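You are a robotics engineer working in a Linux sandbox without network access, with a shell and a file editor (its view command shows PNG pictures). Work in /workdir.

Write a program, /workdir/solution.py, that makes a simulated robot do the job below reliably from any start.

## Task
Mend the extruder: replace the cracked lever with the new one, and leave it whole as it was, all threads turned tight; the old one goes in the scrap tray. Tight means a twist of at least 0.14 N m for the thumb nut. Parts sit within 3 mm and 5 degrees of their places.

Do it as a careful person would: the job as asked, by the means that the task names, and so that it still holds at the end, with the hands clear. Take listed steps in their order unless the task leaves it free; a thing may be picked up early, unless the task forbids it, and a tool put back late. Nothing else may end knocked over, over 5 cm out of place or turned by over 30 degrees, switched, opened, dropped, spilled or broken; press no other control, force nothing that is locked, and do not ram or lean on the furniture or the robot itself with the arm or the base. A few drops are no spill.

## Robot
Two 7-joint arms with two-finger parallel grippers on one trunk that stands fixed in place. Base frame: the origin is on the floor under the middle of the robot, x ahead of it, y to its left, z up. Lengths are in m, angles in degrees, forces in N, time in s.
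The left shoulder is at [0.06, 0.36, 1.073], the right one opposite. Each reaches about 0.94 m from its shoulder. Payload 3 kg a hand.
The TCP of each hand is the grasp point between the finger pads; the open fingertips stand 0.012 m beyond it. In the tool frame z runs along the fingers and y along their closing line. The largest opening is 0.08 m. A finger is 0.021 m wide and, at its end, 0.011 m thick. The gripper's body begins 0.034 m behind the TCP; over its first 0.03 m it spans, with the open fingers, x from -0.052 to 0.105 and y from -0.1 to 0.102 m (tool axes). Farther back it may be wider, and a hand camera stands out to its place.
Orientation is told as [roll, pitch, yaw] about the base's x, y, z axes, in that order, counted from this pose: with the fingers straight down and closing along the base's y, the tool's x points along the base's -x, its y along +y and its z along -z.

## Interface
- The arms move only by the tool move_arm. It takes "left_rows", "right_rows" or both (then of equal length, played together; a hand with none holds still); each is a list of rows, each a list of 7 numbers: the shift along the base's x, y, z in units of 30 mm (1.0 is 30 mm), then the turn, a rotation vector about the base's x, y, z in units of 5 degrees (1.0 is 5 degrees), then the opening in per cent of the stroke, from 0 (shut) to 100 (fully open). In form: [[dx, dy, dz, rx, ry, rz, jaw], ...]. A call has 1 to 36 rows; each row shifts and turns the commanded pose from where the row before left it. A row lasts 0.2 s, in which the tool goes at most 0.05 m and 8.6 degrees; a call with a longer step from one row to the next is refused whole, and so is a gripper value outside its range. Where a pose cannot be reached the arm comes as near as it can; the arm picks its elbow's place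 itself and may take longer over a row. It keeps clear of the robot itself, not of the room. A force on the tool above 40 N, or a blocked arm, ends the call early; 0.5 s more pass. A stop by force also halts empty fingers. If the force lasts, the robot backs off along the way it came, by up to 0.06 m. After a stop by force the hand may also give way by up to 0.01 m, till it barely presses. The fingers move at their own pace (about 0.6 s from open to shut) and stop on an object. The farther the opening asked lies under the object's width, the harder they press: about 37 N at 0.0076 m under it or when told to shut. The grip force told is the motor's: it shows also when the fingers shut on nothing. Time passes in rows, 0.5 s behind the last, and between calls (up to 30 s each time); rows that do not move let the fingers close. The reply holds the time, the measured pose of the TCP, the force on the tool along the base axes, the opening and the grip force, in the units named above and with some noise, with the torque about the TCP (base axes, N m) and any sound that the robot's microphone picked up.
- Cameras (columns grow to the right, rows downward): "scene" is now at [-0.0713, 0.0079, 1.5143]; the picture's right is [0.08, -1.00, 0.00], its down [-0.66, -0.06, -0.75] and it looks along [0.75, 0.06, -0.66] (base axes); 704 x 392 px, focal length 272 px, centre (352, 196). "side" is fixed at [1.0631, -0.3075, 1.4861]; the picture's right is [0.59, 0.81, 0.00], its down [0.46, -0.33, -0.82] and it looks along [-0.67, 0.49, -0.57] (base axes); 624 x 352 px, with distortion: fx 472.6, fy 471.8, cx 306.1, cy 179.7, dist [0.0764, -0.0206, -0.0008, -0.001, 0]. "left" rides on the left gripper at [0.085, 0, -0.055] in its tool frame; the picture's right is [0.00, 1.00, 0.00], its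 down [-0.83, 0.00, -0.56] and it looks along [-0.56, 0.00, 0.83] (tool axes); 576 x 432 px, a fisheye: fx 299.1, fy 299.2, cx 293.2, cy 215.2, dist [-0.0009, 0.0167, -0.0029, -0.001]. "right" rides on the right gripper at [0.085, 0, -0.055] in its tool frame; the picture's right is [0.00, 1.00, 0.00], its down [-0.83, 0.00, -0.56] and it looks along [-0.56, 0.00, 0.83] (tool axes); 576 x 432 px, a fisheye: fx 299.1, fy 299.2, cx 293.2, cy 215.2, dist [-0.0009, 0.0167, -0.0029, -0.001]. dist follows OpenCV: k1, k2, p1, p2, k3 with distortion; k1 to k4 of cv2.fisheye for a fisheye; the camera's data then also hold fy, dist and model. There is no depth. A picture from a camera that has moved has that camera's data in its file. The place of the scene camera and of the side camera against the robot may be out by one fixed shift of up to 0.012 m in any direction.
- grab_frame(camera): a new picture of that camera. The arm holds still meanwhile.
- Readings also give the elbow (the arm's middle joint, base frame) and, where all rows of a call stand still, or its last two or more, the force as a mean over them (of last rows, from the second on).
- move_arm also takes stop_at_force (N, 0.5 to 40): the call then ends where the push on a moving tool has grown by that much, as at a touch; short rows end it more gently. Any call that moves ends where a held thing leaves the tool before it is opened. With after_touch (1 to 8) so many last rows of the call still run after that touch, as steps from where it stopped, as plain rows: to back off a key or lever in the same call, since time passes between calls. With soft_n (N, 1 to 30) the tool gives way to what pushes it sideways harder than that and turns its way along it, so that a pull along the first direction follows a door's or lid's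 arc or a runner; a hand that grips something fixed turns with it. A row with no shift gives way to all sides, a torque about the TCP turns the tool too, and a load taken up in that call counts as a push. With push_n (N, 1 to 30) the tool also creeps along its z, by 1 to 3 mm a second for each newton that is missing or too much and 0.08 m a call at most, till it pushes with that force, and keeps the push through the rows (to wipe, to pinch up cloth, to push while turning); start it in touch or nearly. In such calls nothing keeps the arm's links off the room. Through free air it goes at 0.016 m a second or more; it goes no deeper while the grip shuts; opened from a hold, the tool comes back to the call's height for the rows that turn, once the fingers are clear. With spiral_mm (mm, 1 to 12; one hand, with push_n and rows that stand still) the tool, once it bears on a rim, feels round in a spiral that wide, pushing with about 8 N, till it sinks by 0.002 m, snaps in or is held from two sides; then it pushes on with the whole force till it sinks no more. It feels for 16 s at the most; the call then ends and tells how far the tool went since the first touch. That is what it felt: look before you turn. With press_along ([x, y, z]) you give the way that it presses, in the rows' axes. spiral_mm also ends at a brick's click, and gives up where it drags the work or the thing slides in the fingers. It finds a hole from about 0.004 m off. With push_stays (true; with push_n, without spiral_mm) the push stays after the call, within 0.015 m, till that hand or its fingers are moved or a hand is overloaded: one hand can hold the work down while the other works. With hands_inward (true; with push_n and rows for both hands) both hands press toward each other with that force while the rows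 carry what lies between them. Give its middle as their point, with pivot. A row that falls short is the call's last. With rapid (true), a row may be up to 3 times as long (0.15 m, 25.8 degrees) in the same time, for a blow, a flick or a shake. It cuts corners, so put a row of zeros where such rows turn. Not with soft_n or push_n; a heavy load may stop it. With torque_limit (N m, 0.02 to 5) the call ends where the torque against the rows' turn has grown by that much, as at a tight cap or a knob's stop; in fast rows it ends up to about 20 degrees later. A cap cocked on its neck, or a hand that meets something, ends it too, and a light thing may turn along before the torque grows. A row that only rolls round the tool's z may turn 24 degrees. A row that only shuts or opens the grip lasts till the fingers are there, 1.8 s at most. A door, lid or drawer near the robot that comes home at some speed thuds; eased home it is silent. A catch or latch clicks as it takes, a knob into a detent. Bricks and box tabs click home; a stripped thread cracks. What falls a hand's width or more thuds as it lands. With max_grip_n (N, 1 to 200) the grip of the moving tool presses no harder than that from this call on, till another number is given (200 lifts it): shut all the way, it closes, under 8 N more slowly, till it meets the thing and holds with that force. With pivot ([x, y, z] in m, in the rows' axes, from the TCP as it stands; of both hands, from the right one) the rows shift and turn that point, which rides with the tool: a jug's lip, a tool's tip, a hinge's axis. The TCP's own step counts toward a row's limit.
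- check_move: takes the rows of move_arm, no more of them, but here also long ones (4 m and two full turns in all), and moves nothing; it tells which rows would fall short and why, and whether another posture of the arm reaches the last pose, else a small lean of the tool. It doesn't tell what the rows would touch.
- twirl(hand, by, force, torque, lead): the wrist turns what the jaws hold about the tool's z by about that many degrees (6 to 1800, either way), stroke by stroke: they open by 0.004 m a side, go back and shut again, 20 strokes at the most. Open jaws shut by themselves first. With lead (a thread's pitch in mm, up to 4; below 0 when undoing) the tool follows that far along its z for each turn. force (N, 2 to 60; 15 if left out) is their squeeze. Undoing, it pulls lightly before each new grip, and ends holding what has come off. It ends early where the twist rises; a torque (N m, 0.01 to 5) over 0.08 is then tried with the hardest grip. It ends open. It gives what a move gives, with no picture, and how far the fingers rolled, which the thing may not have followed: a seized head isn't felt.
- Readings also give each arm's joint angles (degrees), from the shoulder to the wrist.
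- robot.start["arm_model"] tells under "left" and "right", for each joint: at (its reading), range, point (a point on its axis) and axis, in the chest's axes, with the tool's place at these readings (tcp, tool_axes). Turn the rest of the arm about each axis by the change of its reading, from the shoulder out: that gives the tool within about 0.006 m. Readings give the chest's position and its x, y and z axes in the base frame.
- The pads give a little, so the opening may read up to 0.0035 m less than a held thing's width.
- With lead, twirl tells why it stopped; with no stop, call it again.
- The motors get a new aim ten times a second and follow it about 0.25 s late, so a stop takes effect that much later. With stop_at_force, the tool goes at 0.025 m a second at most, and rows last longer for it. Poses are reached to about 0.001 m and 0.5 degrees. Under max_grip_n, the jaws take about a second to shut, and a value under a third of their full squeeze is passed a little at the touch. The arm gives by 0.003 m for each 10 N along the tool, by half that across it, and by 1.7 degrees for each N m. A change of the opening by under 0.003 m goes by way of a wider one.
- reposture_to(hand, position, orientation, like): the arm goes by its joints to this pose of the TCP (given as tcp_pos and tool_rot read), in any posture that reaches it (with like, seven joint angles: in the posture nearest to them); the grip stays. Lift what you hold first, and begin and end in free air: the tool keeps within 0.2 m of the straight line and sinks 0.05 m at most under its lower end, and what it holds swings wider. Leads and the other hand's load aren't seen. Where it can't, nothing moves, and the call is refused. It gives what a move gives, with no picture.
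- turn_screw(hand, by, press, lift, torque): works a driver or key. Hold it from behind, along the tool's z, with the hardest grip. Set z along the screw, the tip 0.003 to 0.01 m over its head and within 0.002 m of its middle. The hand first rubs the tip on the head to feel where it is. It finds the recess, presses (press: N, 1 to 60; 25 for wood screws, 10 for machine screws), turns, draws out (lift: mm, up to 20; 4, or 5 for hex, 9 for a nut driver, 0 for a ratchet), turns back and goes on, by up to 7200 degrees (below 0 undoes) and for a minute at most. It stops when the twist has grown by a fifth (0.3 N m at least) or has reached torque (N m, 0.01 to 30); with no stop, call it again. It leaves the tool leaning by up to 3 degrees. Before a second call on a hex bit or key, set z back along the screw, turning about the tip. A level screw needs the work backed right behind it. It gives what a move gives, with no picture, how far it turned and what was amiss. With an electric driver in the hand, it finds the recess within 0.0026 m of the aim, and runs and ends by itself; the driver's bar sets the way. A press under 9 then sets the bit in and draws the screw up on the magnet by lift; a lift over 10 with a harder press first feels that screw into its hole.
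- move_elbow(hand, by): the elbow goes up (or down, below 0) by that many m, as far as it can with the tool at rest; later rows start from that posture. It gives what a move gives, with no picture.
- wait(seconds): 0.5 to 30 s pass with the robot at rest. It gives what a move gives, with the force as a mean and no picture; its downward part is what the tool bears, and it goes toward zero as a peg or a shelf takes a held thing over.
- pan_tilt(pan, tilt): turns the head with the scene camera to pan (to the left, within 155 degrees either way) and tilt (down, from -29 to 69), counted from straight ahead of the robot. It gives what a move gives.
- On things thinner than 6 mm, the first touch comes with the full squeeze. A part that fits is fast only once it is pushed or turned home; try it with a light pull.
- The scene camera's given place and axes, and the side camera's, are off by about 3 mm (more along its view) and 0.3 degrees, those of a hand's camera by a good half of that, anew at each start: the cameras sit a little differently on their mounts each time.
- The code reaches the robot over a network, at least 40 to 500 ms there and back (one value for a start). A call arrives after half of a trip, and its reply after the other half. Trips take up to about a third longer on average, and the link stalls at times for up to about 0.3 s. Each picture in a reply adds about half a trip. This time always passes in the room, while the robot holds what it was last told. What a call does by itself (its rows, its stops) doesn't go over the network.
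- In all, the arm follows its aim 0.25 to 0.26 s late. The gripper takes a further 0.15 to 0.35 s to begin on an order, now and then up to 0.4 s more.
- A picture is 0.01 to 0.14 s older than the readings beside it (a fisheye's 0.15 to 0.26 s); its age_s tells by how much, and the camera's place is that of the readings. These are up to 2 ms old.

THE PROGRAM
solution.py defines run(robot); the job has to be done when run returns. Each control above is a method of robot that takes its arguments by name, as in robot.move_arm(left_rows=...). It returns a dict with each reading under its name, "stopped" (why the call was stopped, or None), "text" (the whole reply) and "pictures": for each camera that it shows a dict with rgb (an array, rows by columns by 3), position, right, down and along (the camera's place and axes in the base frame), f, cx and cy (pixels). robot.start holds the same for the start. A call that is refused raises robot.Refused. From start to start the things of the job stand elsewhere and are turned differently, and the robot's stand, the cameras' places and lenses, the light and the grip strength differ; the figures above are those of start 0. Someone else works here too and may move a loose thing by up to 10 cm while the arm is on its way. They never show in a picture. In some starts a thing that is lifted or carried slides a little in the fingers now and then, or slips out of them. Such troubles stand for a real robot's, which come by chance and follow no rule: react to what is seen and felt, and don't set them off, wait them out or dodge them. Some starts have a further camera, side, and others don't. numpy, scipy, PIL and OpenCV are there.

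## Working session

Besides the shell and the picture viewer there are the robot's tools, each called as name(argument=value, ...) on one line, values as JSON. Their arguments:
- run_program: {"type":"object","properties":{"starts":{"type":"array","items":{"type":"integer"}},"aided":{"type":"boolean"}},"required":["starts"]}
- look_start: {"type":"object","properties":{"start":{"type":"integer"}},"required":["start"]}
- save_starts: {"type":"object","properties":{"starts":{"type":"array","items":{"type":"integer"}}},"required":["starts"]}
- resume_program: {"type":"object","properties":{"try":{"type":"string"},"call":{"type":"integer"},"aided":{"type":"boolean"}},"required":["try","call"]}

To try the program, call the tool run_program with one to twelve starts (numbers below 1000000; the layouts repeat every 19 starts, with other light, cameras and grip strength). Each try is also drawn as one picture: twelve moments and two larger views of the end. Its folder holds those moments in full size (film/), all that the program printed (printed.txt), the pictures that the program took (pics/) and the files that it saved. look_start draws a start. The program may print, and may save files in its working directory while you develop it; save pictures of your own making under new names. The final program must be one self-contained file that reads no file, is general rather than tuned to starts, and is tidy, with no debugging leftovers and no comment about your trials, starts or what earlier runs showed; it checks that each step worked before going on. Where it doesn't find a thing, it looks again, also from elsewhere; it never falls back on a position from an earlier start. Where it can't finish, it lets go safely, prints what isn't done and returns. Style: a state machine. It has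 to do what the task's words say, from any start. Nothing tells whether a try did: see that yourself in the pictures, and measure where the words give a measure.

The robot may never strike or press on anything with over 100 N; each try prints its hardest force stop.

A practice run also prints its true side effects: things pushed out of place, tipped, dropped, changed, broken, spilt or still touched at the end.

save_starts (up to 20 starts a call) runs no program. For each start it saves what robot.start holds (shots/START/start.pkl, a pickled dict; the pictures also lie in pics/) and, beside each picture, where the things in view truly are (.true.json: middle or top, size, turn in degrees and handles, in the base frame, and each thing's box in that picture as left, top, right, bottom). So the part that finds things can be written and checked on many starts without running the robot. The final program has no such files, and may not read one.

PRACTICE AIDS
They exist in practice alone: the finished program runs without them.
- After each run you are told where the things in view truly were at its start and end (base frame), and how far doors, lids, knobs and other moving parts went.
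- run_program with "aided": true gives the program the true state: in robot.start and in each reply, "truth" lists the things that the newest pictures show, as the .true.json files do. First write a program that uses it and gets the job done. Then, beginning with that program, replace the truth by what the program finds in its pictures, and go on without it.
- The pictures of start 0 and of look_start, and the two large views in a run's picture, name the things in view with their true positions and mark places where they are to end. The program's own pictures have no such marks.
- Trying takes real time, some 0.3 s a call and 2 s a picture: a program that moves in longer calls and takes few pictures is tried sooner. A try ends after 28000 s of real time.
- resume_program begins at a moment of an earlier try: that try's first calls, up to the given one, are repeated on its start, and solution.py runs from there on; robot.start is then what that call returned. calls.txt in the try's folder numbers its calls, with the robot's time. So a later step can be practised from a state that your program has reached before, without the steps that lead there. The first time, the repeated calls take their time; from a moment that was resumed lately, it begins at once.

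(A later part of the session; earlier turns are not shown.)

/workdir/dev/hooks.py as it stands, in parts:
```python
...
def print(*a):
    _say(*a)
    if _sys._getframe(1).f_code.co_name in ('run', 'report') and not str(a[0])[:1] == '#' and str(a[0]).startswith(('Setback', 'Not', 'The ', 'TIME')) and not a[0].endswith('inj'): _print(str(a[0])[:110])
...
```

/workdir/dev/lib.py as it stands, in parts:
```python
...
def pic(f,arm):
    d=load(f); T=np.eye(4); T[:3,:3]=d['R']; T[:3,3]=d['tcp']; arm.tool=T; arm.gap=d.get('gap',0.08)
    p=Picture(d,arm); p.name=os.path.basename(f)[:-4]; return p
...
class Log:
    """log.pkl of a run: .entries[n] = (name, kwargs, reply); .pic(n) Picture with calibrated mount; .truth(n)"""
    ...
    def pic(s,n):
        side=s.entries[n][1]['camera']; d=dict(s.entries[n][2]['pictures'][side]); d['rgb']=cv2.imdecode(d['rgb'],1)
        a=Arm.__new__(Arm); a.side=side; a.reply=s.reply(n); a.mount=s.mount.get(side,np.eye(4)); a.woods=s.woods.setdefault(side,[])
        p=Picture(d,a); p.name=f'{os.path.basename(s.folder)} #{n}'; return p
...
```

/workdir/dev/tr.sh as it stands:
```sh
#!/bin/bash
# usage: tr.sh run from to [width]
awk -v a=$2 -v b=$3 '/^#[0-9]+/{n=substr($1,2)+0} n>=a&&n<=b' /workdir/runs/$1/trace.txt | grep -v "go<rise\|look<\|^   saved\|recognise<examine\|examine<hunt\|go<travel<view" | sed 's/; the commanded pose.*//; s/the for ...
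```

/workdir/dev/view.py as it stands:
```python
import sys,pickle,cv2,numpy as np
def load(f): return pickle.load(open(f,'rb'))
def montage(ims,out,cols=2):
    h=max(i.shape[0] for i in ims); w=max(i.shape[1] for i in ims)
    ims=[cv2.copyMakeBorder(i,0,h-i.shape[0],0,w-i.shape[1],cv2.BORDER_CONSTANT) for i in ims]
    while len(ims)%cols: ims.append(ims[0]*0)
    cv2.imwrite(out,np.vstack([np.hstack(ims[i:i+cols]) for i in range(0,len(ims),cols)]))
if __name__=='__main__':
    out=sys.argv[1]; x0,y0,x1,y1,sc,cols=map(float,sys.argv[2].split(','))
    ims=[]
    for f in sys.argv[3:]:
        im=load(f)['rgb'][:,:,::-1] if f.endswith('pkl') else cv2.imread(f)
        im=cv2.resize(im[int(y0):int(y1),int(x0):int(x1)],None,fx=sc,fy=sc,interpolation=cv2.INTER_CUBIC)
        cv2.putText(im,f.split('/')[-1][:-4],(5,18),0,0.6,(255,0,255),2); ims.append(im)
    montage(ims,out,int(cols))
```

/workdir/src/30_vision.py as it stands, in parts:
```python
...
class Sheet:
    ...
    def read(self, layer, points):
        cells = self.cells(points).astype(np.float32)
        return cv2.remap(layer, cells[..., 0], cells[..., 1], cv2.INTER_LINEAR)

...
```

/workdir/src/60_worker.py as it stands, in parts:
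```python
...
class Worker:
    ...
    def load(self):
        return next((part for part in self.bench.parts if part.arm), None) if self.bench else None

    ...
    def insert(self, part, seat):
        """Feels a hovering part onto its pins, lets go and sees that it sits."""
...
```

```bash
cd /workdir; cat dev/ed.py; cat dev/t30.py; cat dev/lib.py | head -60; dev/tr.sh 025_start44 128 175
```

```text
def sub(f,a,b,n=1):
    import glob
    f=f if '/' in f else glob.glob(f'/workdir/src/{f}*')[0]
    s=open(f).read(); assert s.count(a)>=1,(f,a); assert n==0 or s.count(a)==1,('many',f,a); open(f,'w').write(s.replace(a,b))
def between(f,a,b,new):
    import glob
    f=f if '/' in f else glob.glob(f'/workdir/src/{f}*')[0]
    s=open(f).read(); i=s.index(a); j=s.index(b,i) if b else len(s); open(f,'w').write(s[:i]+new+s[j:])
import sys; sys.path.insert(0,'dev')
exec(open('dev/lib.py').read())
import time
def gs(g): T=inverse(g.held); return f'h{g.handle} {(T[:3,3]*1000).round()} z{T[:3,2].round(2)}'
for a in sys.argv[1:]:
    run,n,which=a.split(':'); d,s=load_state(run,int(n)); b=d['bench']; w=d['worker']
    part=dict(n0=b.nuts[0],n1=b.nuts[1],cover=b.cover,old=b.old_lever,new=b.new_lever)[which]
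    part.handles=NUT_HANDLES if part in b.nuts else COVER_HANDLES if part is b.cover else LEVER_HANDLES
    print(a,part.lost,six(part.place),lean_of(part.place).__round__())
    P=Planner(b,part,{a:0 for a in w.arms}); t=time.time()
    for name,goals in (('goal',b.places_in_tray() if which=='old' else [(0,b.seat_place(part.seats[0]))]),('free',b.free_places(part,w.arms))):
        c,m=P.direct(goals); print('  ',name,m and (round(c,1),m.arm.side,gs(m.grip),lean_and_yaw(part.place@m.grip.tool),round(lean_of(m.place))),'%.1fs'%(time.time()-t))
    if not m:
        h=P.hand_over(w.arms)
        for m in h or (): T=m.place@inverse(m.grip.held); print('     ',m.arm.side,gs(m.grip),'at',T[:3,3],'z',T[:3,2].round(2))
import glob,pickle,sys,os
sys.path.insert(0,'/workdir/dev')
for f in sorted(glob.glob('/workdir/src/*.py')):
    exec(compile(open(f).read(),f,'exec'))
from view import load,montage
np.set_printoptions(precision=3,suppress=True,linewidth=170)
class FakeArm:
    def __init__(s): s.mount=np.eye(4); s.woods=[]
CAM_IN_TOOL=np.eye(4); CAM_IN_TOOL[:3]=np.c_[[0,1,0],[-0.8268,0,-0.5625],[-0.5625,0,0.8268],[0.085,0,-0.055]]
CAM_IN_TOOL[:3,:3]=Rotation.from_matrix(CAM_IN_TOOL[:3,:3]).as_matrix()
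def pic(f,arm):
    d=load(f); T=np.eye(4); T[:3,:3]=d['R']; T[:3,3]=d['tcp']; arm.tool=T; arm.gap=d.get('gap',0.08)
    p=Picture(d,arm); p.name=os.path.basename(f)[:-4]; return p
def draw(p,items,scene,reach=3,sc=3,crop=True):
    im=cv2.resize(p.rgb[:,:,::-1].astype(np.uint8),None,fx=sc,fy=sc,interpolation=cv2.INTER_CUBIC); allp=[]
    def px(r): return (p.pixels(r)+0.5)*sc-0.5
    for shape,place in items:
        for piece,h,pts,rays,ac in visible_edges(p,shape,place,scene):
            for q in px(rays): cv2.circle(im,tuple(np.round(q*4).astype(int)),4,(255,0,0),-1,cv2.LINE_AA,2); allp.append(q)
        ed=measure_edges(p,shape,place,scene,reach); pts,pl=ed[:2]; v=inverse(p.camera)@place
        r=unit(apply(v,pts)); m=misses(v,ed)
        for q,e in zip(px(r-(m*PIXEL)[:,None]*pl),m): cv2.circle(im,tuple(np.round(q*4).astype(int)),4,(255,0,255) if abs(e)<1 else (0,0,255),-1,cv2.LINE_AA,2)
    if crop and allp:
        a=np.maximum(np.min(allp,0)-15*sc,0).astype(int); b=(np.max(allp,0)+15*sc).astype(int); im=im[a[1]:b[1],a[0]:b[0]].copy()
    cv2.putText(im,getattr(p,'name',''),(5,18),0,0.6,(255,0,255),2)
    return im
def rect(p,place,z,x0,x1,y0,y1,res=0.125):
    u,v=np.meshgrid(np.arange(x0,x1,res),np.arange(y1,y0,-res))
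    return p.sample(p.rgb,apply(inverse(p.camera)@place,np.stack([u,v,u*0+z],-1)*MM))
def gridded(im,x0,x1,y0,y1,res=0.125,step=5,tag=''):
    im=np.ascontiguousarray(np.clip(im,0,255).astype(np.uint8)[:,:,::-1])
    for x in range(int(math.ceil(x0/step))*step,int(x1),step):
        for y in range(int(math.ceil(y0/step))*step,int(y1),step):
            cv2.drawMarker(im,(int(round((x-x0)/res)),int(round((y1-y)/res))),(255,0,255),cv2.MARKER_CROSS,5 if x%10 or y%10 else 9,1)
            if x==int(math.ceil(x0/step))*step and y%10==0: cv2.putText(im,str(y),(0,int((y1-y)/res)-3),0,0.45,(255,255,0),1)
        if x%10==0: cv2.putText(im,str(x),(int((x-x0)/res)-8,12),0,0.45,(255,255,0),1)
    cv2.putText(im,tag,(30,32),0,0.6,(255,0,255),2)
    return im
def run8():
    arm=FakeArm(); arm.mount=pose(np.array([0.68,1.58,-0.36])*MM,[0.07,-0.063,0.065]); E=flat(0.6664,0.0834,0.9,-135)@flat(0.00022,-0.00034,0.0002,-0.1)
    return arm,E,lambda *ns:[pic(glob.glob(f'runs/008_start0/g_{n:02d}*.pkl')[0],arm) for n in ns]

def stats(P,items,scene):
    S=collections.defaultdict(list)
    for p in P:
        for k,(s,pl) in enumerate(items):
            for j,piece in enumerate(s):
                ed=measure_edges(p,[piece],pl,scene,3); a=ed.points; v=inverse(p.camera)@pl; m=misses(v,ed)
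                for q,e,d in zip(a,m,np.linalg.norm(apply(v,a),axis=1)):
                    h=[i for i,(x,y,r) in enumerate(piece.holes) if abs(np.hypot(q[0]-x,q[1]-y)-r)<1e-5]
                    S[(k,j,'hole%d'%h[0] if h else 'top' if q[2]>piece.z1-1e-6 else 'bot' if q[2]<piece.z0+1e-6 else 'vert')].append((e,e*PIXEL*d*1000))
    for k in sorted(S): print('  ',k,len(S[k]),'px %.2f +- %.2f  mm %.2f'%(np.median(S[k],0)[0],np.std(S[k],0)[0],np.median(S[k],0)[1]))
def six(T): return np.r_[T[:3,3]*1000,Rotation.from_matrix(T[:3,:3]).as_rotvec(degrees=True)].round(2)

import re
class Log:
    """log.pkl of a run: .entries[n] = (name, kwargs, reply); .pic(n) Picture with calibrated mount; .truth(n)"""
    def __init__(s, folder):
        folder=sorted(glob.glob(f'/workdir/runs/{folder}*'))[0]; s.folder=folder
        s.entries=[]; f=open(folder+'/log.pkl','rb')
 plan direct thumb nut 0.7s cost inf None
 plan stopover thumb nut 57.9s cost inf None
 plan direct thumb nut 0.9s cost 28.7 right grip [ 0. 0. -5.06] lean [ -0. 158. 0.] yaw 90 -> uv [-174.62 -33.1 11.44] -165
#142 272.5 R go<travel<take n9 d[ 29.85 -26. -1.41] r-47 | [ 694.9 57.7 1023.4] [0.1, -21.9, 92.7] F[0.3, 0.1, 0.4] T-0.01 g30.2/0 j7 -70
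#143 274.4 R go<travel<take n6 d[ 1.45 0.8 -78.54] r0 | [695.8 58.9 944.2] [0.1, -21.9, 92.9] F[-0.7, 0.3, 0.1] T-0.01 g30.2/0 j7 -74
 fit recognise<sight<take grey q 0.98 e 1.1 at [696.37 58.75 905.81] yaw 2.9 lean 180.0 moved [ 0.01 0.25 0.01 0.03 0. -0.15]
 fit recognise<sight<take grey q 0.67 e 0.4 at [696.26 58.05 905.88] yaw -177.0 lean 0.1 moved [-0.09 -0.46 0.08 0.06 0.01 -0.03]
#146 278.1 R go<take n6 d[ 0.47 -0.05 -27.53] r-0 | [696.6 58.3 917.3] [0.0, -22.3, 92.9] F[0.1, -0.1, 0.2] T-0.03 g30.2/0 j7 -75
#147 279.3 R shift<set_fingers<take n1 d[0. 0. 0.] r0 | [696.5 58.3 917.1] [0.1, -22.3, 92.9] F[0.11, 0.12, 0.01] T-0.04 g19.7/41 j7 -75
#148 280.8 R shift<take n4 d[ 0. 0. 20.] r0 | [697.2 58.4 938.1] [0.1, -22.3, 92.9] F[0.9, -0.1, 0.1] T0.01 g19.7/41 j7 -74
 plan direct thumb nut 0.0s cost inf None
 plan stopover thumb nut 15.8s cost inf None
 plan direct thumb nut 0.0s cost 24.3 right grip [ 0. 0.46 -5.5 ] lean [ -0. 158. 0.] yaw 90 -> uv [-50.17 136.6 11.44] -15
#149 306.8 R carry<hover n36 d[ 21.68 -105.57 7.52] r-153 | [718.7 -46.8 944.3] [0.0, 48.1, -59.8] F[0.0, -0.2, -1.0] T0.0 g19.7/41 j7 59
#150 308.6 R carry<hover n6 d[ 13.67 -80.72 -5.04] r0 | [ 732.4 -127.1 940.6] [0.0, 48.1, -59.8] F[0.9, -1.2, 1.0] T-0.01 g19.7/41 j7 55
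 TRUE thumb nut ((0.727, -0.117, 0.937), -106.0, 110)
 fit check_hold<hover grey q 0.64 e 0.3 at [ 726.84 -117.23 936.47] yaw -149.8 lean 110.0 moved [0.53 0.01 0.09 0.01 0.01 0.01]
 fit check_hold<hover grey q 0.45 e -0.1 at [ 726.29 -116.3 927.75] yaw -149.8 lean 103.6 moved [-6.4 0. 7.22 -0. 6.35 0. ]
#153 311.8 R put<_put_told n6 d[ 0.36 -1.45 -20.24] r-0 | [ 732.2 -126.9 933.2] [0.1, 48.0, -59.7] F[0.0, 0.6, -0.2] T0.01 g19.7/41 j7 54 STOP stopped in row 4 (right hand): FORCE
 TRUE thumb nut ((0.727, -0.118, 0.93), -105.0, 110)
#154 313.0 R shift<sink<put n17 d[ 0. 0. -19.94] r0 | [ 732.2 -127.3 933.1] [0.1, 48.0, -59.6] F[-0.2, 0.3, 0.7] T-0.01 g19.7/42 j7 54 STOP stopped in row 2 (right hand): FORCE
 fit check_hold<put<_put_told grey q 0.53 e 0.1 at [ 726.68 -117.94 928.79] yaw -149.7 lean 110.0 moved [-0.31 -0.15 0.07 0.03 0.01 -0.03]
 fit check_hold<put<_put_told grey q 0.54 e 0.1 at [ 726.43 -117.44 924.94] yaw -149.7 lean 105.7 moved [-3.6 -0.11 3.42 0.03 4.31 -0.03]
 fit check_hold<put<_put_told grey q 0.44 e -0.1 at [ 725.81 -116.33 929.96] yaw -149.7 lean 94.8 moved [-0.92 -0.08 2.19 0.05 5.2 -0.06]
 fit check_hold<put<_put_told grey q 0.38 e -0.3 at [ 726.65 -117.36 921.52] yaw -149.8 lean 117.4 moved [-3.92 0.09 4.85 -0.05 2.58 0.02]
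 fit check_hold<put<_put_told grey q 0.30 e -0.3 at [ 725.17 -115.13 931.64] yaw -149.7 lean 86.2 moved [-0.09 -0.03 3.25 0.02 -1.22 -0.05]
 fit check_hold<put<_put_told grey q 0.28 e -0.5 at [ 727.1 -118.46 924.62] yaw -149.8 lean 133.8 moved [ 0.93 -0.05 1.52 0.01 1.22 0.01]
 fit check_hold<put<_put_told grey q 0.21 e -0.7 at [ 727.08 -118.47 937.44] yaw -149.7 lean 63.9 moved [-0.84 -0.06 0.32 0.01 1.09 -0.02]
 fit check_hold<put<_put_told grey q 0.29 e -0.5 at [ 728.52 -120.78 921.69] yaw -149.8 lean 154.1 moved [ 1. -0. 2.33 0. 0.86 0. ]
#157 316.5 R shift<sink<put n17 d[ 0. 0. -19.56] r0 | [ 732.7 -127.4 933. ] [0.2, 47.9, -59.6] F[-0.2, 0.1, 2.0] T0.0 g19.7/41 j7 54 STOP stopped in row 3 (right hand): FORCE
 TRUE thumb nut ((0.727, -0.118, 0.929), -105.0, 110)
Setback (tighten the thumb nuts): the thumb nut does not come to rest there
Recover
#158 318.5 R shift<is_held_back<recover n6 d[0. 0. 8.] r0 | [ 731.6 -126.2 939.8] [0.0, 48.0, -59.8] F[1.0, 0.0, -0.1] T0.01 g19.7/41 j7 55
Tighten the thumb nuts
 plan direct thumb nut 0.0s cost inf None
 plan stopover thumb nut 21.7s cost inf None
 plan direct thumb nut 0.0s cost 24.3 right grip [-0.14 0.32 -5.73] lean [ -0.3 157.98 0. ] yaw 90 -> uv [-118.05 -44.42 11.44] 165
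#159 350.1 R carry<hover n36 d[-91.37 190.96 5.82] r163 | [640.8 64.6 946.7] [0.0, 47.9, 103.6] F[-0.6, 0.0, 0.3] T-0.03 g19.7/41 j7 -56
#160 351.3 R carry<hover n3 d[ 1.43 1.95 -5.08] r16 | [642.5 66.1 940.9] [0.0, 48.0, 120.0] F[-0.6, -0.2, -0.5] T0.0 g19.7/41 j7 -58
 TRUE thumb nut ((0.648, 0.057, 0.937), 74.0, 110)
 fit check_hold<hover grey q 0.47 e -0.1 at [647.29 57.89 934.93] yaw 29.9 lean 109.9 moved [-2.04 0.08 -0.07 -0.02 0.06 0.02]
 fit check_hold<hover grey q 0.47 e -0.1 at [647.26 57.88 936.08] yaw 29.9 lean 108.3 moved [-1.49 0.1 -0.73 -0.08 1.65 0.08]
 fit check_hold<hover grey q 0.38 e -0.2 at [647.57 57.44 937.64] yaw 30.0 lean 102.8 moved [-1. 0.07 -0.9 0. -2.85 -0.02]
 fit check_hold<hover grey q 0.48 e -0.0 at [647.27 57.89 935.67] yaw 29.9 lean 109.4 moved [-1.59 0.09 -0.53 -0.05 10.55 0.04]
 fit check_hold<hover grey q 0.38 e -0.2 at [648.84 55.51 938.21] yaw 30.0 lean 87.1 moved [-1.65 -0.06 2.3 0.01 -2.11 -0.01]
 fit check_hold<hover grey q 0.22 e -0.7 at [647.94 56.85 930.72] yaw 29.9 lean 129.6 moved [-0.4 0.03 2.92 -0.01 5.37 0.01]
 fit check_hold<hover grey q 0.40 e -0.2 at [648.05 56.92 937.85] yaw 30.0 lean 79.0 moved [ -4.12 -0.07 2.56 0.02 -14.02 -0.07]
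 fit check_hold<hover grey q 0.22 e -0.7 at [645.74 60.53 929.83] yaw 30.0 lean 154.3 moved [ 0.99 0.1 1.33 -0.02 0.64 -0.02]
#163 355.0 R put<_put_told n5 d[ -0.06 -0.57 -18.69] r0 | [641.4 65.3 922.3] [0.0, 48.0, 120.0] F[0.4, -0.1, 0.5] T0.01 g19.7/41 j7 -57
#164 357.1 R shift<sink<put n7 d[ 0. 0. -7.29] r0 | [641.5 65.6 916.1] [0.1, 48.0, 120.0] F[0.0, 0.6, 0.9] T0.03 g19.7/42 j7 -57
#165 358.4 R shift<set_fingers<let_go n1 d[0. 0. 0.] r0 | [641.1 66.3 915.8] [0.0, 48.0, 120.0] F[-0.11, -0.12, 0.14] T0.0 g25.8/0 j7 -57
#166 359.9 R shift<let_go<put n4 d[ 0. 0. 28.] r0 | [640.9 65.3 943.6] [0.1, 48.0, 120.1] F[-0.7, -0.1, 0.4] T0.0 g25.8/0 j7 -58
 TRUE thumb nut ((0.643, 0.061, 0.91), 30.0, 90)
 fit recognise<sight<put grey q 0.15 e -0.6 at [645.55 57.07 909.78] yaw 30.2 lean 90.0 moved [-0.74 -0.33 0. 0. 0. 0.24]
 fit recognise<sight<put grey q 0.13 e -0.6 at [645.66 57.03 909.78] yaw -149.7 lean 90.0 moved [-0.63 -0.36 0. 0. 0. 0.35]
 fit recognise<sight<put grey q 0.83 e 0.5 at [642.59 62.06 909.77] yaw 29.8 lean 90.0 moved [-0.03 -0.02 -0. 0.02 0.01 -0.03]
 fit recognise<sight<put grey q 0.84 e 0.5 at [642.61 62.23 909.77] yaw -150.5 lean 90.0 moved [-0.01 0.15 -0. 0.02 0.01 -0.28]
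 fit recognise<sight<put grey q 0.83 e 0.5 at [642.65 62.26 909.78] yaw 29.5 lean 90.0 moved [ 0.04 0.02 -0. 0.02 0.01 -0.11]
 fit recognise<sight<put grey q 0.85 e 0.6 at [642.61 62.09 909.77] yaw -150.3 lean 90.0 moved [-0. -0.15 -0.01 0.02 0.01 0.08]
 fit recognise<sight<put grey q 0.81 e 0.5 at [642.53 62. 909.78] yaw 30.4 lean 90.0 moved [ 0.03 -0. -0. 0.02 0.01 -1.8 ]
 fit recognise<sight<put grey q 0.85 e 0.6 at [642.56 62.2 909.79] yaw -149.9 lean 90.0 moved [ 0.06 0.19 0. 0.02 0.01 -2.12]
 plan direct thumb nut 0.1s cost inf None
 plan stopover thumb nut 59.8s cost inf None
 plan direct thumb nut 0.4s cost 27.9 right grip [ 0. -3.86 6. ] lean [ 0. 98. 0.] yaw -90 -> uv [-140.68 -21.79 11.44] -45
#170 394.6 R go<travel<take n5 d[ 1.51 -2.61 -2.11] r-0 | [ 642.9 62.4 1022.3] [0.1, 8.3, 119.9] F[-0.3, 1.2, -1.0] T0.02 g30.6/0 j7 -75
#171 396.5 R go<travel<take n6 d[ -0.29 -0.31 -80.67] r-0 | [644.6 60.6 942.7] [-0.1, 7.9, 119.3] F[-0.7, -0.2, 0.1] T0.02 g30.6/0 j7 -73
 fit recognise<sight<take grey q 0.78 e 0.7 at [642.45 61.85 909.75] yaw -150.4 lean 90.0 moved [-0.16 -0.24 -0.01 0.01 0. -0.08]
 fit recognise<sight<take grey q 0.54 e 0.1 at [642.06 62.53 909.76] yaw 28.8 lean 90.0 moved [-0.55 0.44 -0.01 0.01 0. -0.96]
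#174 399.1 R go<take n1 d[-1.95 1.35 -0.69] r0 | [642.2 62.5 941.2] [-0.1, 7.9, 119.8] F[0.5, 0.7, 0.6] T0.02 g30.6/0 j7 -73
#175 401.1 R go<take n6 d[ 0.25 -0.65 -27.59] r-0 | [641.2 62.6 914.2] [0.0, 7.8, 119.8] F[0.1, 0.6, -0.3] T-0.02 g30.6/0 j7 -72
```

```bash
cd /workdir; ls runs/025_start44 | head -30; ls runs/025_start44/film; sed -n 60,200p dev/lib.py; cat dev/crop.py; python3 - <<'E'
import json,glob
f=sorted(glob.glob('shots/0/*scene*.true.json')+glob.glob('shots/0/pics/*scene*.true.json'))
print(f)
for t in json.load(open(f[0])): print({k:v for k,v in t.items() if k!='box'})
E
```

```text
calls.txt
film
film.png
log.pkl
pics
printed.txt
solution.py
state_0018.bin
state_0027.bin
state_0072.bin
state_0081.bin
state_0098.bin
state_0103.bin
state_0114.bin
state_0120.bin
state_0122.bin
state_0140.bin
state_0148.bin
state_0157.bin
state_0158.bin
state_0168.bin
state_0178.bin
state_0187.bin
state_0215.bin
state_0225.bin
state_0235.bin
state_0241.bin
state_0243.bin
state_0261.bin
state_0267.bin
00_0s.png
01_39s.png
02_78s.png
03_115s.png
04_161s.png
05_231s.png
06_524s.png
07_735s.png
08_986s.png
09_1182s.png
10_1392s.png
11_1553s.png
        s.entries=[]; f=open(folder+'/log.pkl','rb')
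        try:
            while True: s.entries.append(pickle.load(f))
        except Exception: pass
        s.mount={}; s.E=None; s.woods={}
        for l in open(folder+('/trace.txt' if os.path.exists(folder+'/trace.txt') else '/printed.txt')):
            m=re.match(r'\s+calibrated (\w+) q \S+ mount \[(.*?)\] extruder \[(.*?)\]',l)
            if m:
                a,b=(np.array(m.group(k).split(),float) for k in (2,3)); s.mount[m.group(1)]=pose(a[:3]*MM,a[3:]); s.E=pose(b[:3]*MM,b[3:])
        s.frames=[n for n,e in enumerate(s.entries) if e[0]=='grab_frame' and isinstance(e[2],dict)]
    def reply(s,n):
        while not (isinstance(s.entries[n][2],dict) and 'left_tcp_pos' in s.entries[n][2]): n-=1
        return s.entries[n][2]
    def pic(s,n):
        side=s.entries[n][1]['camera']; d=dict(s.entries[n][2]['pictures'][side]); d['rgb']=cv2.imdecode(d['rgb'],1)
        a=Arm.__new__(Arm); a.side=side; a.reply=s.reply(n); a.mount=s.mount.get(side,np.eye(4)); a.woods=s.woods.setdefault(side,[])
        p=Picture(d,a); p.name=f'{os.path.basename(s.folder)} #{n}'; return p
    def truth(s,n): return s.entries[n][2].get('truth') or []

import zlib,io
def load_state(run,n):
    """(job dict, state) saved at or before call n"""
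    fs=sorted(glob.glob(f'/workdir/runs/{run}*/state_*.bin')); f=[f for f in fs if int(f[-8:-4])<=n][-1]
    class U(pickle.Unpickler):
        def persistent_load(s,name): return None if name=='robot' else eval(name)
    return U(io.BytesIO(zlib.decompress(open(f,'rb').read()))).load()

_load_state=load_state
def load_state(run,n,L=None):
    d,s=_load_state(run,n); b=d['bench']
    for part in b.parts:
        part.mishaps=collections.Counter()
        if part in b.nuts: part.rolls=(0,180,90,-90)
    if not hasattr(b,'showed'):
        L=L or Log(run); first=_load_state(run,int(sorted(glob.glob(f'/workdir/runs/{run}*/state_*.bin'))[1][-8:-4]))[0]['bench']
        first.seen=first.seen*0; first.showed={c:first.seen.copy() for c in ('wood','grey','green','yellow','orange','red')}
        for k in L.frames[5:8]: first.note_colours(L.pic(k))
        b.seen,b.showed=first.seen,first.showed
    return d,s
# usage: crop.py run:frame:x,y,z[:half] ...
import sys; sys.path.insert(0,'dev')
exec(open('dev/lib.py').read())
logs={}; ims=[]
for a in sys.argv[1:]:
    r,n,at,*h=a.split(':'); L=logs.setdefault(r,None) or Log(r); logs[r]=L; n=int(n); n=min(k for k in L.frames if k>=n); p=L.pic(n)
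    c=p.pixels(apply(inverse(p.camera),np.array(at.split(','),float)*MM)); h=int(h[0]) if h else 45
    im=cv2.getRectSubPix(p.rgb[:,:,::-1].astype(np.uint8),(2*h,2*h),tuple(map(float,c))); im=cv2.resize(im,(400,400),interpolation=cv2.INTER_CUBIC)
    cv2.putText(im,f'{r[-7:]} {n}',(5,18),0,0.6,(255,0,255),2); ims.append(im)
montage(ims,'v/a.png',min(4,len(ims)))
['shots/0/pics/000_scene.true.json']Traceback (most recent call last):
  File "<stdin>", line 4, in <module>
AttributeError: 'str' object has no attribute 'items'
```

```bash
cd /workdir; python3 - <<'E'
import json,glob
for s in (0,6):
  for f in sorted(glob.glob(f'shots/{s}/pics/*scene*.true.json')):
    d=json.load(open(f)); 
    for k,v in d.items():
        if isinstance(v,list):
            for t in v: print({k:v for k,v in t.items() if k!='box'})
        else: print(k,v)
E
python3 - <<'E'
import sys; sys.path.insert(0,'/workdir/dev')
exec(open('/workdir/dev/lib.py').read())
L=Log('025_start44'); ims=[cv2.resize(L.pic(n).rgb[:,:,::-1].astype(np.uint8),None,fx=1.2,fy=1.2) for n in (L.frames[5],152)]
montage(ims,'v/a.png',2)
E
```

```text
time_s 0.0
{'name': 'new lever', 'centre': [0.526, -0.016, 0.906], 'size': [0.091, 0.019, 0.012], 'yaw': -168.0, 'tilt': 0, 'foot_top_z': [0.9, 0.912]}
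{'name': 'extruder cover', 'centre': [0.666, 0.083, 0.975], 'size': [0.08, 0.056, 0.017], 'yaw': -135.0, 'tilt': 0, 'foot_top_z': [0.967, 0.984]}
{'name': 'thumb nut', 'centre': [0.676, 0.116, 0.979], 'size': [0.021, 0.02, 0.012], 'yaw': -135.0, 'tilt': 0, 'foot_top_z': [0.973, 0.985]}
{'name': 'thumb nut', 'centre': [0.634, 0.074, 0.979], 'size': [0.021, 0.02, 0.012], 'yaw': -135.0, 'tilt': 0, 'foot_top_z': [0.973, 0.985]}
{'name': 'cracked lever', 'centre': [0.663, 0.061, 0.96], 'size': [0.091, 0.019, 0.012], 'yaw': -135.0, 'tilt': 0, 'foot_top_z': [0.954, 0.966]}
{'name': 'scrap tray', 'top': [0.617, -0.061, 0.904], 'size': [0.114, 0.069], 'yaw': -132.0}
{'name': 'scrap tray', 'centre': [0.617, -0.061, 0.911], 'size': [0.12, 0.075, 0.022], 'yaw': -132.0, 'tilt': 0, 'foot_top_z': [0.9, 0.922]}
{'name': 'cleaning cloth', 'centre': [0.796, -0.191, 0.901], 'corners': [[0.934, -0.192, 0.902], [0.799, -0.047, 0.901], [0.655, -0.182, 0.901], [0.791, -0.327, 0.901]], 'top_z': 0.902}
{'name': 'printed cube', 'centre': [0.831, -0.032, 0.91], 'size': [0.02, 0.02, 0.02], 'yaw': 13.0, 'tilt': 0, 'foot_top_z': [0.9, 0.92]}
time_s 0.0
{'name': 'new lever', 'centre': [0.467, -0.15, 0.906], 'size': [0.091, 0.019, 0.012], 'yaw': -44.0, 'tilt': 0, 'foot_top_z': [0.9, 0.912]}
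{'name': 'extruder cover', 'centre': [0.595, -0.058, 0.975], 'size': [0.08, 0.056, 0.017], 'yaw': -135.0, 'tilt': 0, 'foot_top_z': [0.967, 0.984]}
{'name': 'thumb nut', 'centre': [0.605, -0.025, 0.979], 'size': [0.021, 0.02, 0.012], 'yaw': -135.0, 'tilt': 0, 'foot_top_z': [0.973, 0.985]}
{'name': 'thumb nut', 'centre': [0.563, -0.068, 0.979], 'size': [0.021, 0.02, 0.012], 'yaw': -135.0, 'tilt': 0, 'foot_top_z': [0.973, 0.985]}
{'name': 'cracked lever', 'centre': [0.592, -0.08, 0.96], 'size': [0.091, 0.019, 0.012], 'yaw': -135.0, 'tilt': 0, 'foot_top_z': [0.954, 0.966]}
{'name': 'scrap tray', 'top': [0.602, -0.165, 0.904], 'size': [0.114, 0.069], 'yaw': -138.0}
{'name': 'scrap tray', 'centre': [0.602, -0.165, 0.911], 'size': [0.12, 0.075, 0.022], 'yaw': -138.0, 'tilt': 0, 'foot_top_z': [0.9, 0.922]}
{'name': 'cleaning cloth', 'centre': [0.725, -0.332, 0.901], 'corners': [[0.864, -0.333, 0.902], [0.728, -0.188, 0.901], [0.585, -0.324, 0.901], [0.72, -0.469, 0.901]], 'top_z': 0.902}
{'name': 'glass cleaner bottle trigger', 'centre': [0.807, -0.523, 1.08], 'handles': [[0.804, -0.529, 1.075]], 'moves': 'turns', 'axis': [0.91, -0.42, 0.0], 'pivot': [0.809, -0.519, 1.103], 'now': -0.0, 'shut_open': [0.0, 20.0]}
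{'name': 'printed cube', 'centre': [0.76, -0.173, 0.91], 'size': [0.02, 0.02, 0.02], 'yaw': 13.0, 'tilt': 0, 'foot_top_z': [0.9, 0.92]}
{'name': 'printed cube', 'centre': [0.803, -0.216, 0.91], 'size': [0.02, 0.02, 0.02], 'yaw': 50.0, 'tilt': 0, 'foot_top_z': [0.9, 0.92]}
{'name': 'glass cleaner bottle', 'centre': [0.82, -0.495, 1.012], 'size': [0.099, 0.052, 0.225], 'yaw': 65.0, 'tilt': 0, 'foot_top_z': [0.9, 1.125]}
{'name': 'sanding block', 'centre': [0.827, -0.148, 0.915], 'size': [0.11, 0.062, 0.03], 'yaw': -55.0, 'tilt': 0, 'foot_top_z': [0.9, 0.93]}
{'name': 'printed knob', 'centre': [0.866, -0.265, 0.913], 'size': [0.036, 0.036, 0.026], 'yaw': 87.0, 'tilt': 0, 'foot_top_z': [0.9, 0.926]}
```

View /workdir/v/a.png

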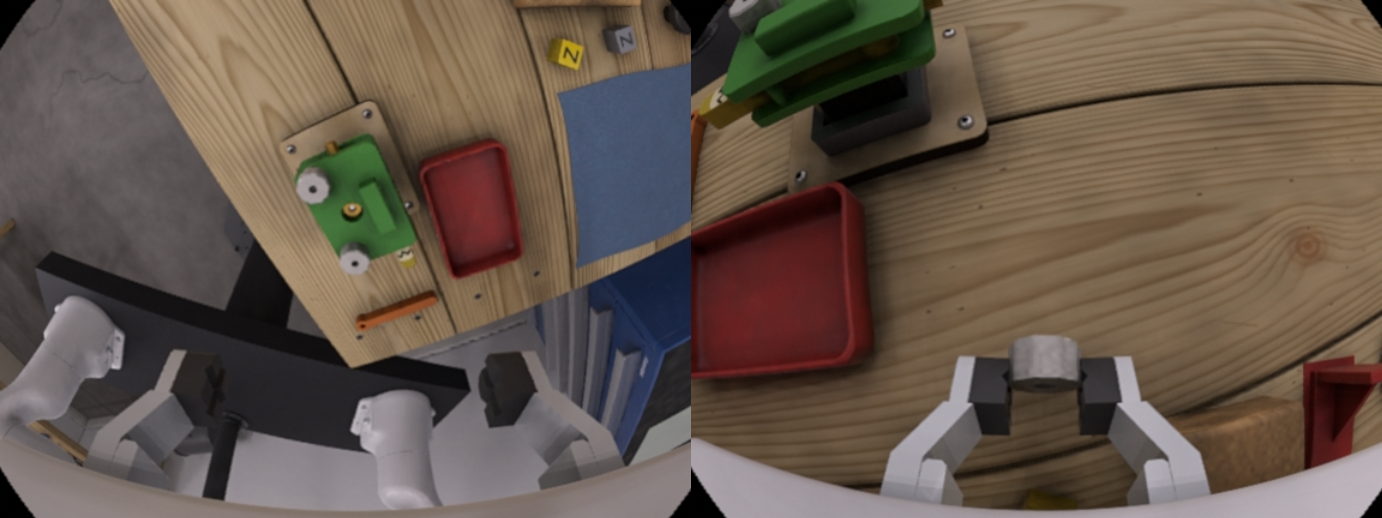

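```bash
cd /workdir; cat runs/025_start44/printed.txt | head -60; grep -n "STOP" runs/025_start44/trace.txt | grep -v "sink\|stroke\|is_held_back" | sed 's/; the commanded pose.*//; s/the force on the tool changed by as much as was asked/FORCE/' | cut -c1-230
```

```text
DROP #119
  found #140 uv [-154.  -11.    6.] lean 180 
Setback (tighten the thumb nuts): the thumb nut does not come to rest there
  tipped #168 110 -> 90
  tipped #187 110 -> 90
  tipped #225 35 -> 0
DROP #240
  found #261 uv [-235.   22.    7.] lean 88 
  found #286 uv [-218.   17.    6.] lean 180 
  tipped #305 110 -> 90
Setback (tighten the thumb nuts): stopped in row 7 (left hand): the force on the tool changed by as much as wa
  found #330 uv [-135.  -55.   10.] lean 90 
  tipped #349 110 -> 90
  tipped #367 110 -> 90
  tipped #384 110 -> 90
Setback (tighten the thumb nuts): stopped in row 6 (left hand): the force on the tool changed by as much as wa
  found #410 uv [-134.  -35.   10.] lean 90 
  tipped #429 110 -> 90
  tipped #447 35 -> 0
DROP #461
  found #483 uv [-118.   60.    6.] lean 0 
DROP #497
  found #516 uv [-160.   69.    6.] lean 0 
Setback (tighten the thumb nuts): stopped in row 4 (right hand): the force on the tool changed by as much as w
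Setback (tighten the thumb nuts): stopped in row 4 (right hand): the force on the tool changed by as much as w
Not done: put the cracked lever in the scrap tray; fit the new lever; refit the cover; inspect the work
239:#153 311.8 R put<_put_told<carry_out n6 d[  0.36  -1.45 -20.24] r-0 | [ 732.2 -126.9  933.2] [0.1, 48.0, -59.7] F[0.0, 0.6, -0.2] T0.01 g19.7/41 j3 -5 j7 54 STOP stopped in row 4 (right hand): FORCE
454:#265 615.1 L shift<drag<right n14 d[  0.   0. -20.] r0 | [777.3  92.8 931.9] [0.1, -0.2, -90.0] F[0.0, -0.2, 0.0] T0.0 g0.0/32 j3 -6 j7 -72 STOP stopped in row 8 (left hand): FORCE
552:#311 788.9 L go<take<carry_out n7 d[ -1.32  -0.45 -30.72] r0 | [650.5  75.5 912.1] [-0.2, 0.1, -120.0] F[-0.7, -0.1, 0.8] T-0.03 g30.7/0 j3 4 j7 -93 STOP stopped in row 7 (left hand): FORCE
727:#390 1110.8 L go<take<carry_out n6 d[ -0.23  -0.69 -29.87] r1 | [662.2  63.8 919.6] [17.8, -0.4, -118.8] F[0.0, -0.4, 0.5] T0.03 g30.8/0 j3 -6 j7 -99 STOP stopped in row 6 (left hand): FORCE
1031:#541 1485.6 R go<reach_for_nut<tighten n4 d[  0.35   0.95 -17.5 ] r0 | [606.6 -26.5 996.1] [0.0, 0.0, -156.5] F[0.1, 0.1, 0.0] T0.02 g27.9/0 j3 53 j7 -155 STOP stopped in row 4 (right hand): FORCE
1041:#546 1491.2 R go<reach_for_nut<tighten n4 d[  0.35  -0.05 -18.9 ] r0 | [606.7 -26.6 996. ] [0.0, 0.0, -156.5] F[0.5, 0.5, -0.1] T0.01 g28.3/0 j3 53 j7 -155 STOP stopped in row 4 (right hand): FORCE
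```

```bash
cd /workdir; dev/tr.sh 025_start44 296 325 | grep -v "fit " ; echo ......; dev/tr.sh 025_start44 505 560 | grep -v "fit " | head -70
```

```text
#296 734.5 L carry<hover n36 d[-108.9 -0.52 8.77] r153 | [651.8 82.5 946.3] [0.0, 47.9, 60.0] F[-1.4, -0.5, -0.5] T-0.01 g19.8/40 j7 50
#297 735.5 L carry<hover n1 d[ 0. 0. -5.] r0 | [652.4 84.1 940.7] [0.0, 48.0, 60.0] F[-0.1, 0.1, 0.5] T0.01 g19.8/41 j7 50
 TRUE thumb nut ((0.647, 0.075, 0.936), -166.0, 110)
#300 739.0 L put<_put_told n5 d[ 0.35 -1.1 -19.69] r-0 | [652.6 82. 921.3] [0.0, 47.9, 60.0] F[0.0, -0.3, 0.3] T-0.04 g19.8/42 j7 49
#301 740.8 L shift<sink<put n6 d[ 0. 0. -7.09] r0 | [653.9 81.4 916. ] [0.0, 47.9, 60.0] F[-0.9, -0.2, 2.3] T0.0 g19.8/42 j7 48
#302 742.4 L shift<set_fingers<let_go n1 d[0. 0. 0.] r0 | [653.3 81.9 915.7] [0.0, 48.4, 60.0] F[-1.83, 1.05, 3.12] T-0.02 g26.2/1 j7 48
#303 743.9 L shift<let_go<put n4 d[ 0. 0. 28.] r0 | [653.7 82.2 943.1] [-0.3, 48.4, 59.8] F[0.9, -0.7, 0.0] T-0.06 g25.9/0 j7 50
 TRUE thumb nut ((0.651, 0.076, 0.91), 150.0, 90)
 plan direct thumb nut 0.3s cost inf None
 plan stopover thumb nut 62.0s cost inf None
 plan direct thumb nut 0.9s cost 26.6 left grip [0. 2.51 6. ] lean [ -0. -90. 0.] yaw -90 -> uv [-129.23 -56.25 11.44] 105
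#307 782.9 L go<travel<take n28 d[-0.61 -5.69 -0.4 ] r-181 | [ 652.6 75.4 1024.2] [0.3, -0.2, -120.7] F[1.0, -0.7, 0.6] T-0.04 g30.7/0 j7 -94
#308 784.9 L go<travel<take n6 d[ -1.11 0.61 -83.92] r0 | [653. 76.6 943.1] [-0.2, 0.1, -120.6] F[-1.0, 0.4, 0.0] T-0.02 g30.7/0 j7 -94
#311 788.9 L go<take n7 d[ -1.32 -0.45 -30.72] r0 | [650.5 75.5 912.1] [-0.2, 0.1, -120.0] F[-0.7, -0.1, 0.8] T-0.03 g30.7/0 j7 -93 STOP stopped in row 7 (left hand): FORCE
Setback (tighten the thumb nuts): stopped in row 7 (left hand): FORCE
Recover
Tighten the thumb nuts
......
 plan direct thumb nut 0.0s cost 2.3 right grip [ 0. 0. 15.34] lean [ 0. -8. 0.] yaw 36 -> uv [-30. -16. 99.] -180
#518 1438.4 R go<travel<take n18 d[41.49 -0.11 -0.4 ] r-136 | [ 756.2 7. 1025.7] [0.1, -8.0, 44.3] F[-0.9, 0.4, 0.3] T0.03 g29.7/0 j7 -10
#519 1440.3 R go<travel<take n6 d[ 1.19 -0.81 -82.53] r-0 | [758.7 6.7 942.1] [-0.4, -8.2, 44.5] F[-0.1, 0.3, 0.5] T-0.01 g29.7/0 j7 -8
#522 1443.9 R go<take n6 d[ -1.32 -0.56 -26.77] r-0 | [757.7 6.5 915.1] [0.0, -7.9, 44.4] F[-0.6, 0.1, -0.6] T0.0 g29.7/0 j7 -8
#523 1445.2 R shift<set_fingers<take n1 d[0. 0. 0.] r0 | [757.8 6.4 915.2] [0.0, -7.9, 43.9] F[0.02, 0.17, -0.08] T-0.01 g18.8/41 j7 -7
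#524 1446.7 R shift<take n4 d[ 0. 0. 20.] r0 | [757.7 6.6 934.8] [0.1, -7.9, 43.9] F[0.4, -0.5, -0.1] T0.03 g18.8/41 j7 -8
 plan direct thumb nut 0.0s cost 0.0 right grip [ 0.45 0.33 15.32] lean [ 0. -8. 0.] yaw 36 -> uv [-30. -16. 99.] -180
#525 1451.0 R carry<hover<fit_nuts n17 d[-152.16 -31.3 73.32] r37 | [ 604.5 -26.5 1008.3] [-0.1, -7.8, 80.9] F[0.3, -0.2, -0.4] T0.0 g18.8/42 j7 -42
 TRUE thumb nut ((0.604, -0.027, 0.999), -25.0, 0)
#528 1457.0 R roll<start_thread<_tumble n18 d[0.26 1.13 0. ] r146 | [ 604.4 -23.2 1008.4] [-0.1, -8.0, -132.6] F[-0.6, -1.3, 0.4] T0.03 g18.8/41 j7 -173
#529 1458.5 R go<centre_over<start_thread n4 d[ 1.39 -1.45 -11.83] r-0 | [606.4 -25.2 996.4] [-0.1, -7.9, -132.7] F[0.0, 0.1, -0.3] T-0.02 g18.8/41 j7 -173
#530 1459.6 R shift<align<centre_over n2 d[-0.63 0.49 0. ] r0 | [605.4 -25.1 996.8] [-0.1, -7.9, -132.7] F[-0.6, -0.1, 0.5] T0.01 g18.8/41 j7 -172
#531 1461.5 R shift<sink<start_thread n9 d[ 0. 0. -10.73] r0 | [604.8 -25.5 991.3] [0.0, -8.0, -132.7] F[-2.8, -2.5, 0.0] T-0.01 g18.8/41 j7 -172 STOP stopped in row 6 (right hand): FORCE
 TRUE thumb nut ((0.605, -0.025, 0.982), 120.0, 0)
#532 1462.3 R shift<start_thread<_tumble n1 d[ 0. 0. -0.8] r0 | [604.8 -25.5 991.3] [-0.1, -8.1, -132.3] F[-4.2, -3.0, 1.3] T0.02 g18.8/41 j7 -173
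#533 1469.8 R roll<stroke<start_thread n34 d[-0.91 -0.17 0. ] r-276 | [605.5 -25.8 990.6] [0.4, -8.1, -48.6] F[2.7, 0.3, -0.2] T0.01 g18.8/41 j7 92
#534 1471.1 R shift<is_held_back<start_thread n6 d[0. 0. 8.] r0 | [605.5 -25.8 990.6] [0.4, -8.1, -48.5] F[2.4, 0.3, -1.6] T-0.01 g18.8/41 j7 92 STOP stopped in row 3 (right hand): FORCE
 TRUE thumb nut ((0.605, -0.025, 0.982), -156.0, 0)
#535 1472.3 R shift<set_fingers<start_thread n1 d[0. 0. 0.] r0 | [604.4 -25.5 990.6] [0.1, -7.8, -48.5] F[0.81, 0.12, -0.11] T0.0 g26.0/0 j7 92
#537 1481.0 R go<travel<reach_for_nut n32 d[0.75 0.05 0.2 ] r252 | [ 604.1 -25.5 1026.1] [0.0, 0.0, -156.3] F[0.1, 0.6, 0.3] T0.0 g27.8/0 j7 -156
#538 1482.1 R go<travel<reach_for_nut n2 d[ 1.35 0.25 -21.3 ] r-0 | [ 605.4 -24.1 1004.2] [-0.1, 0.0, -156.5] F[-0.7, 0.4, 0.6] T0.05 g27.8/0 j7 -155
#539 1483.1 R shift<align<reach_for_nut n2 d[ 0.05 -1.15 0. ] r0 | [ 605.1 -26.2 1004.3] [-0.1, 0.0, -156.5] F[0.5, 0.2, -0.1] T0.01 g27.8/0 j7 -156
#540 1484.2 R shift<align<reach_for_nut n2 d[0.35 0.95 0. ] r0 | [ 605.1 -26.2 1004.3] [-0.1, 0.0, -156.5] F[0.4, -0.4, 0.0] T-0.01 g27.8/0 j7 -156
#541 1485.6 R go<reach_for_nut<tighten n4 d[ 0.35 0.95 -17.5 ] r0 | [606.6 -26.5 996.1] [0.0, 0.0, -156.5] F[0.1, 0.1, 0.0] T0.02 g27.9/0 j7 -155 STOP stopped in row 4 (right hand): FORCE
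Setback (tighten the thumb nuts): stopped in row 4 (right hand): FORCE
Recover
Tighten the thumb nuts
#543 1487.7 R go<travel<reach_for_nut n2 d[ -1.95 1.55 -20.1 ] r0 | [ 605.3 -23.8 1004.4] [-0.1, 0.0, -156.5] F[0.0, -0.2, -0.5] T-0.01 g28.0/0 j7 -155
#544 1488.7 R shift<align<reach_for_nut n2 d[ 0.15 -1.45 0. ] r0 | [ 604.2 -25.2 1005.6] [-0.1, 0.0, -156.5] F[-0.4, 0.1, 0.3] T0.02 g28.0/0 j7 -156
#545 1489.8 R shift<align<reach_for_nut n2 d[ 1.25 -0.05 0. ] r0 | [ 605.1 -25.2 1005.7] [-0.1, 0.0, -156.5] F[0.7, 0.0, 0.1] T0.02 g28.0/0 j7 -156
#546 1491.2 R go<reach_for_nut<tighten n4 d[ 0.35 -0.05 -18.9 ] r0 | [606.7 -26.6 996. ] [0.0, 0.0, -156.5] F[0.5, 0.5, -0.1] T0.01 g28.3/0 j7 -155 STOP stopped in row 4 (right hand): FORCE
Setback (tighten the thumb nuts): stopped in row 4 (right hand): FORCE
Recover
Tighten the thumb nuts
#548 1493.2 R go<travel<reach_for_nut n2 d[ -2.85 0.95 -21.3 ] r0 | [ 602.6 -24.6 1004. ] [-0.1, 0.0, -156.5] F[0.1, 0.3, -0.3] T0.03 g27.9/0 j7 -156
#549 1494.3 R shift<align<reach_for_nut n2 d[ 2.85 -0.65 0. ] r0 | [ 606. -25.5 1004.2] [-0.1, 0.0, -156.5] F[0.3, 1.7, -0.6] T0.01 g27.9/0 j7 -156
#550 1495.8 R go<reach_for_nut<tighten n4 d[ -0.55 0.25 -17.4 ] r0 | [605.2 -24.8 987. ] [-0.1, 0.0, -156.5] F[0.8, 0.2, 0.0] T0.0 g27.9/0 j7 -155
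#551 1496.8 R shift<regrip<tighten n1 d[ 0.25 -0.45 2.51] r0 | [605.4 -25.6 989.4] [-0.1, 0.0, -156.5] F[-0.1, -0.1, -1.0] T-0.03 g27.9/0 j7 -155
#552 1498.3 R shift<set_fingers<regrip n1 d[0. 0. 0.] r0 | [605.7 -25.3 989.5] [0.2, 0.4, -156.5] F[-0.3, 0.36, -0.21] T-0.02 g19.5/16 j7 -155
#553 1501.2 R roll<stroke<tighten n11 d[0. 0. 0.] r-258 | [605.3 -25.3 988.9] [0.1, 0.1, -54.6] F[-1.9, 2.9, 0.2] T-0.04 g19.5/16 j7 89
#554 1502.5 R shift<set_fingers<regrip n1 d[0. 0. 0.] r0 | [606.3 -26.7 989.2] [0.1, 0.1, -54.4] F[-0.6, 0.82, -0.15] T-0.02 g25.5/0 j7 89
#555 1505.4 R roll<regrip<tighten n11 d[ 0. -0. 0.] r252 | [606.2 -25. 989.3] [0.5, 0.2, -161.8] F[-0.6, 0.3, -0.9] T-0.01 g25.5/0 j7 -150
#556 1506.3 R shift<regrip<tighten n1 d[-0.75 -0.25 -0.33] r0 | [605.6 -26.2 989.2] [0.4, 0.1, -162.5] F[0.3, 0.0, -0.3] T-0.02 g25.5/0 j7 -149
#557 1507.8 R shift<set_fingers<regrip n1 d[0. 0. 0.] r0 | [605.2 -25.4 989.1] [0.4, 0.1, -162.4] F[0.48, 1.85, -0.29] T-0.02 g19.6/16 j7 -149
#558 1510.7 R roll<stroke<tighten n11 d[0. 0. 0.] r-252 | [605.4 -25.3 988.4] [0.2, 0.0, -54.6] F[0.9, 1.0, 0.6] T0.07 g19.5/16 j7 89
#559 1512.0 R shift<set_fingers<regrip n1 d[0. 0. 0.] r0 | [605.4 -25.3 988.4] [0.3, 0.1, -54.7] F[0.1, -0.05, 0.05] T0.0 g25.6/0 j7 89
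#560 1514.9 R roll<regrip<tighten n11 d[-0. 0. 0.] r252 | [604.5 -26.4 988.6] [0.2, 0.1, -162.5] F[0.5, -0.4, 0.4] T-0.02 g25.6/0 j7 -149
```

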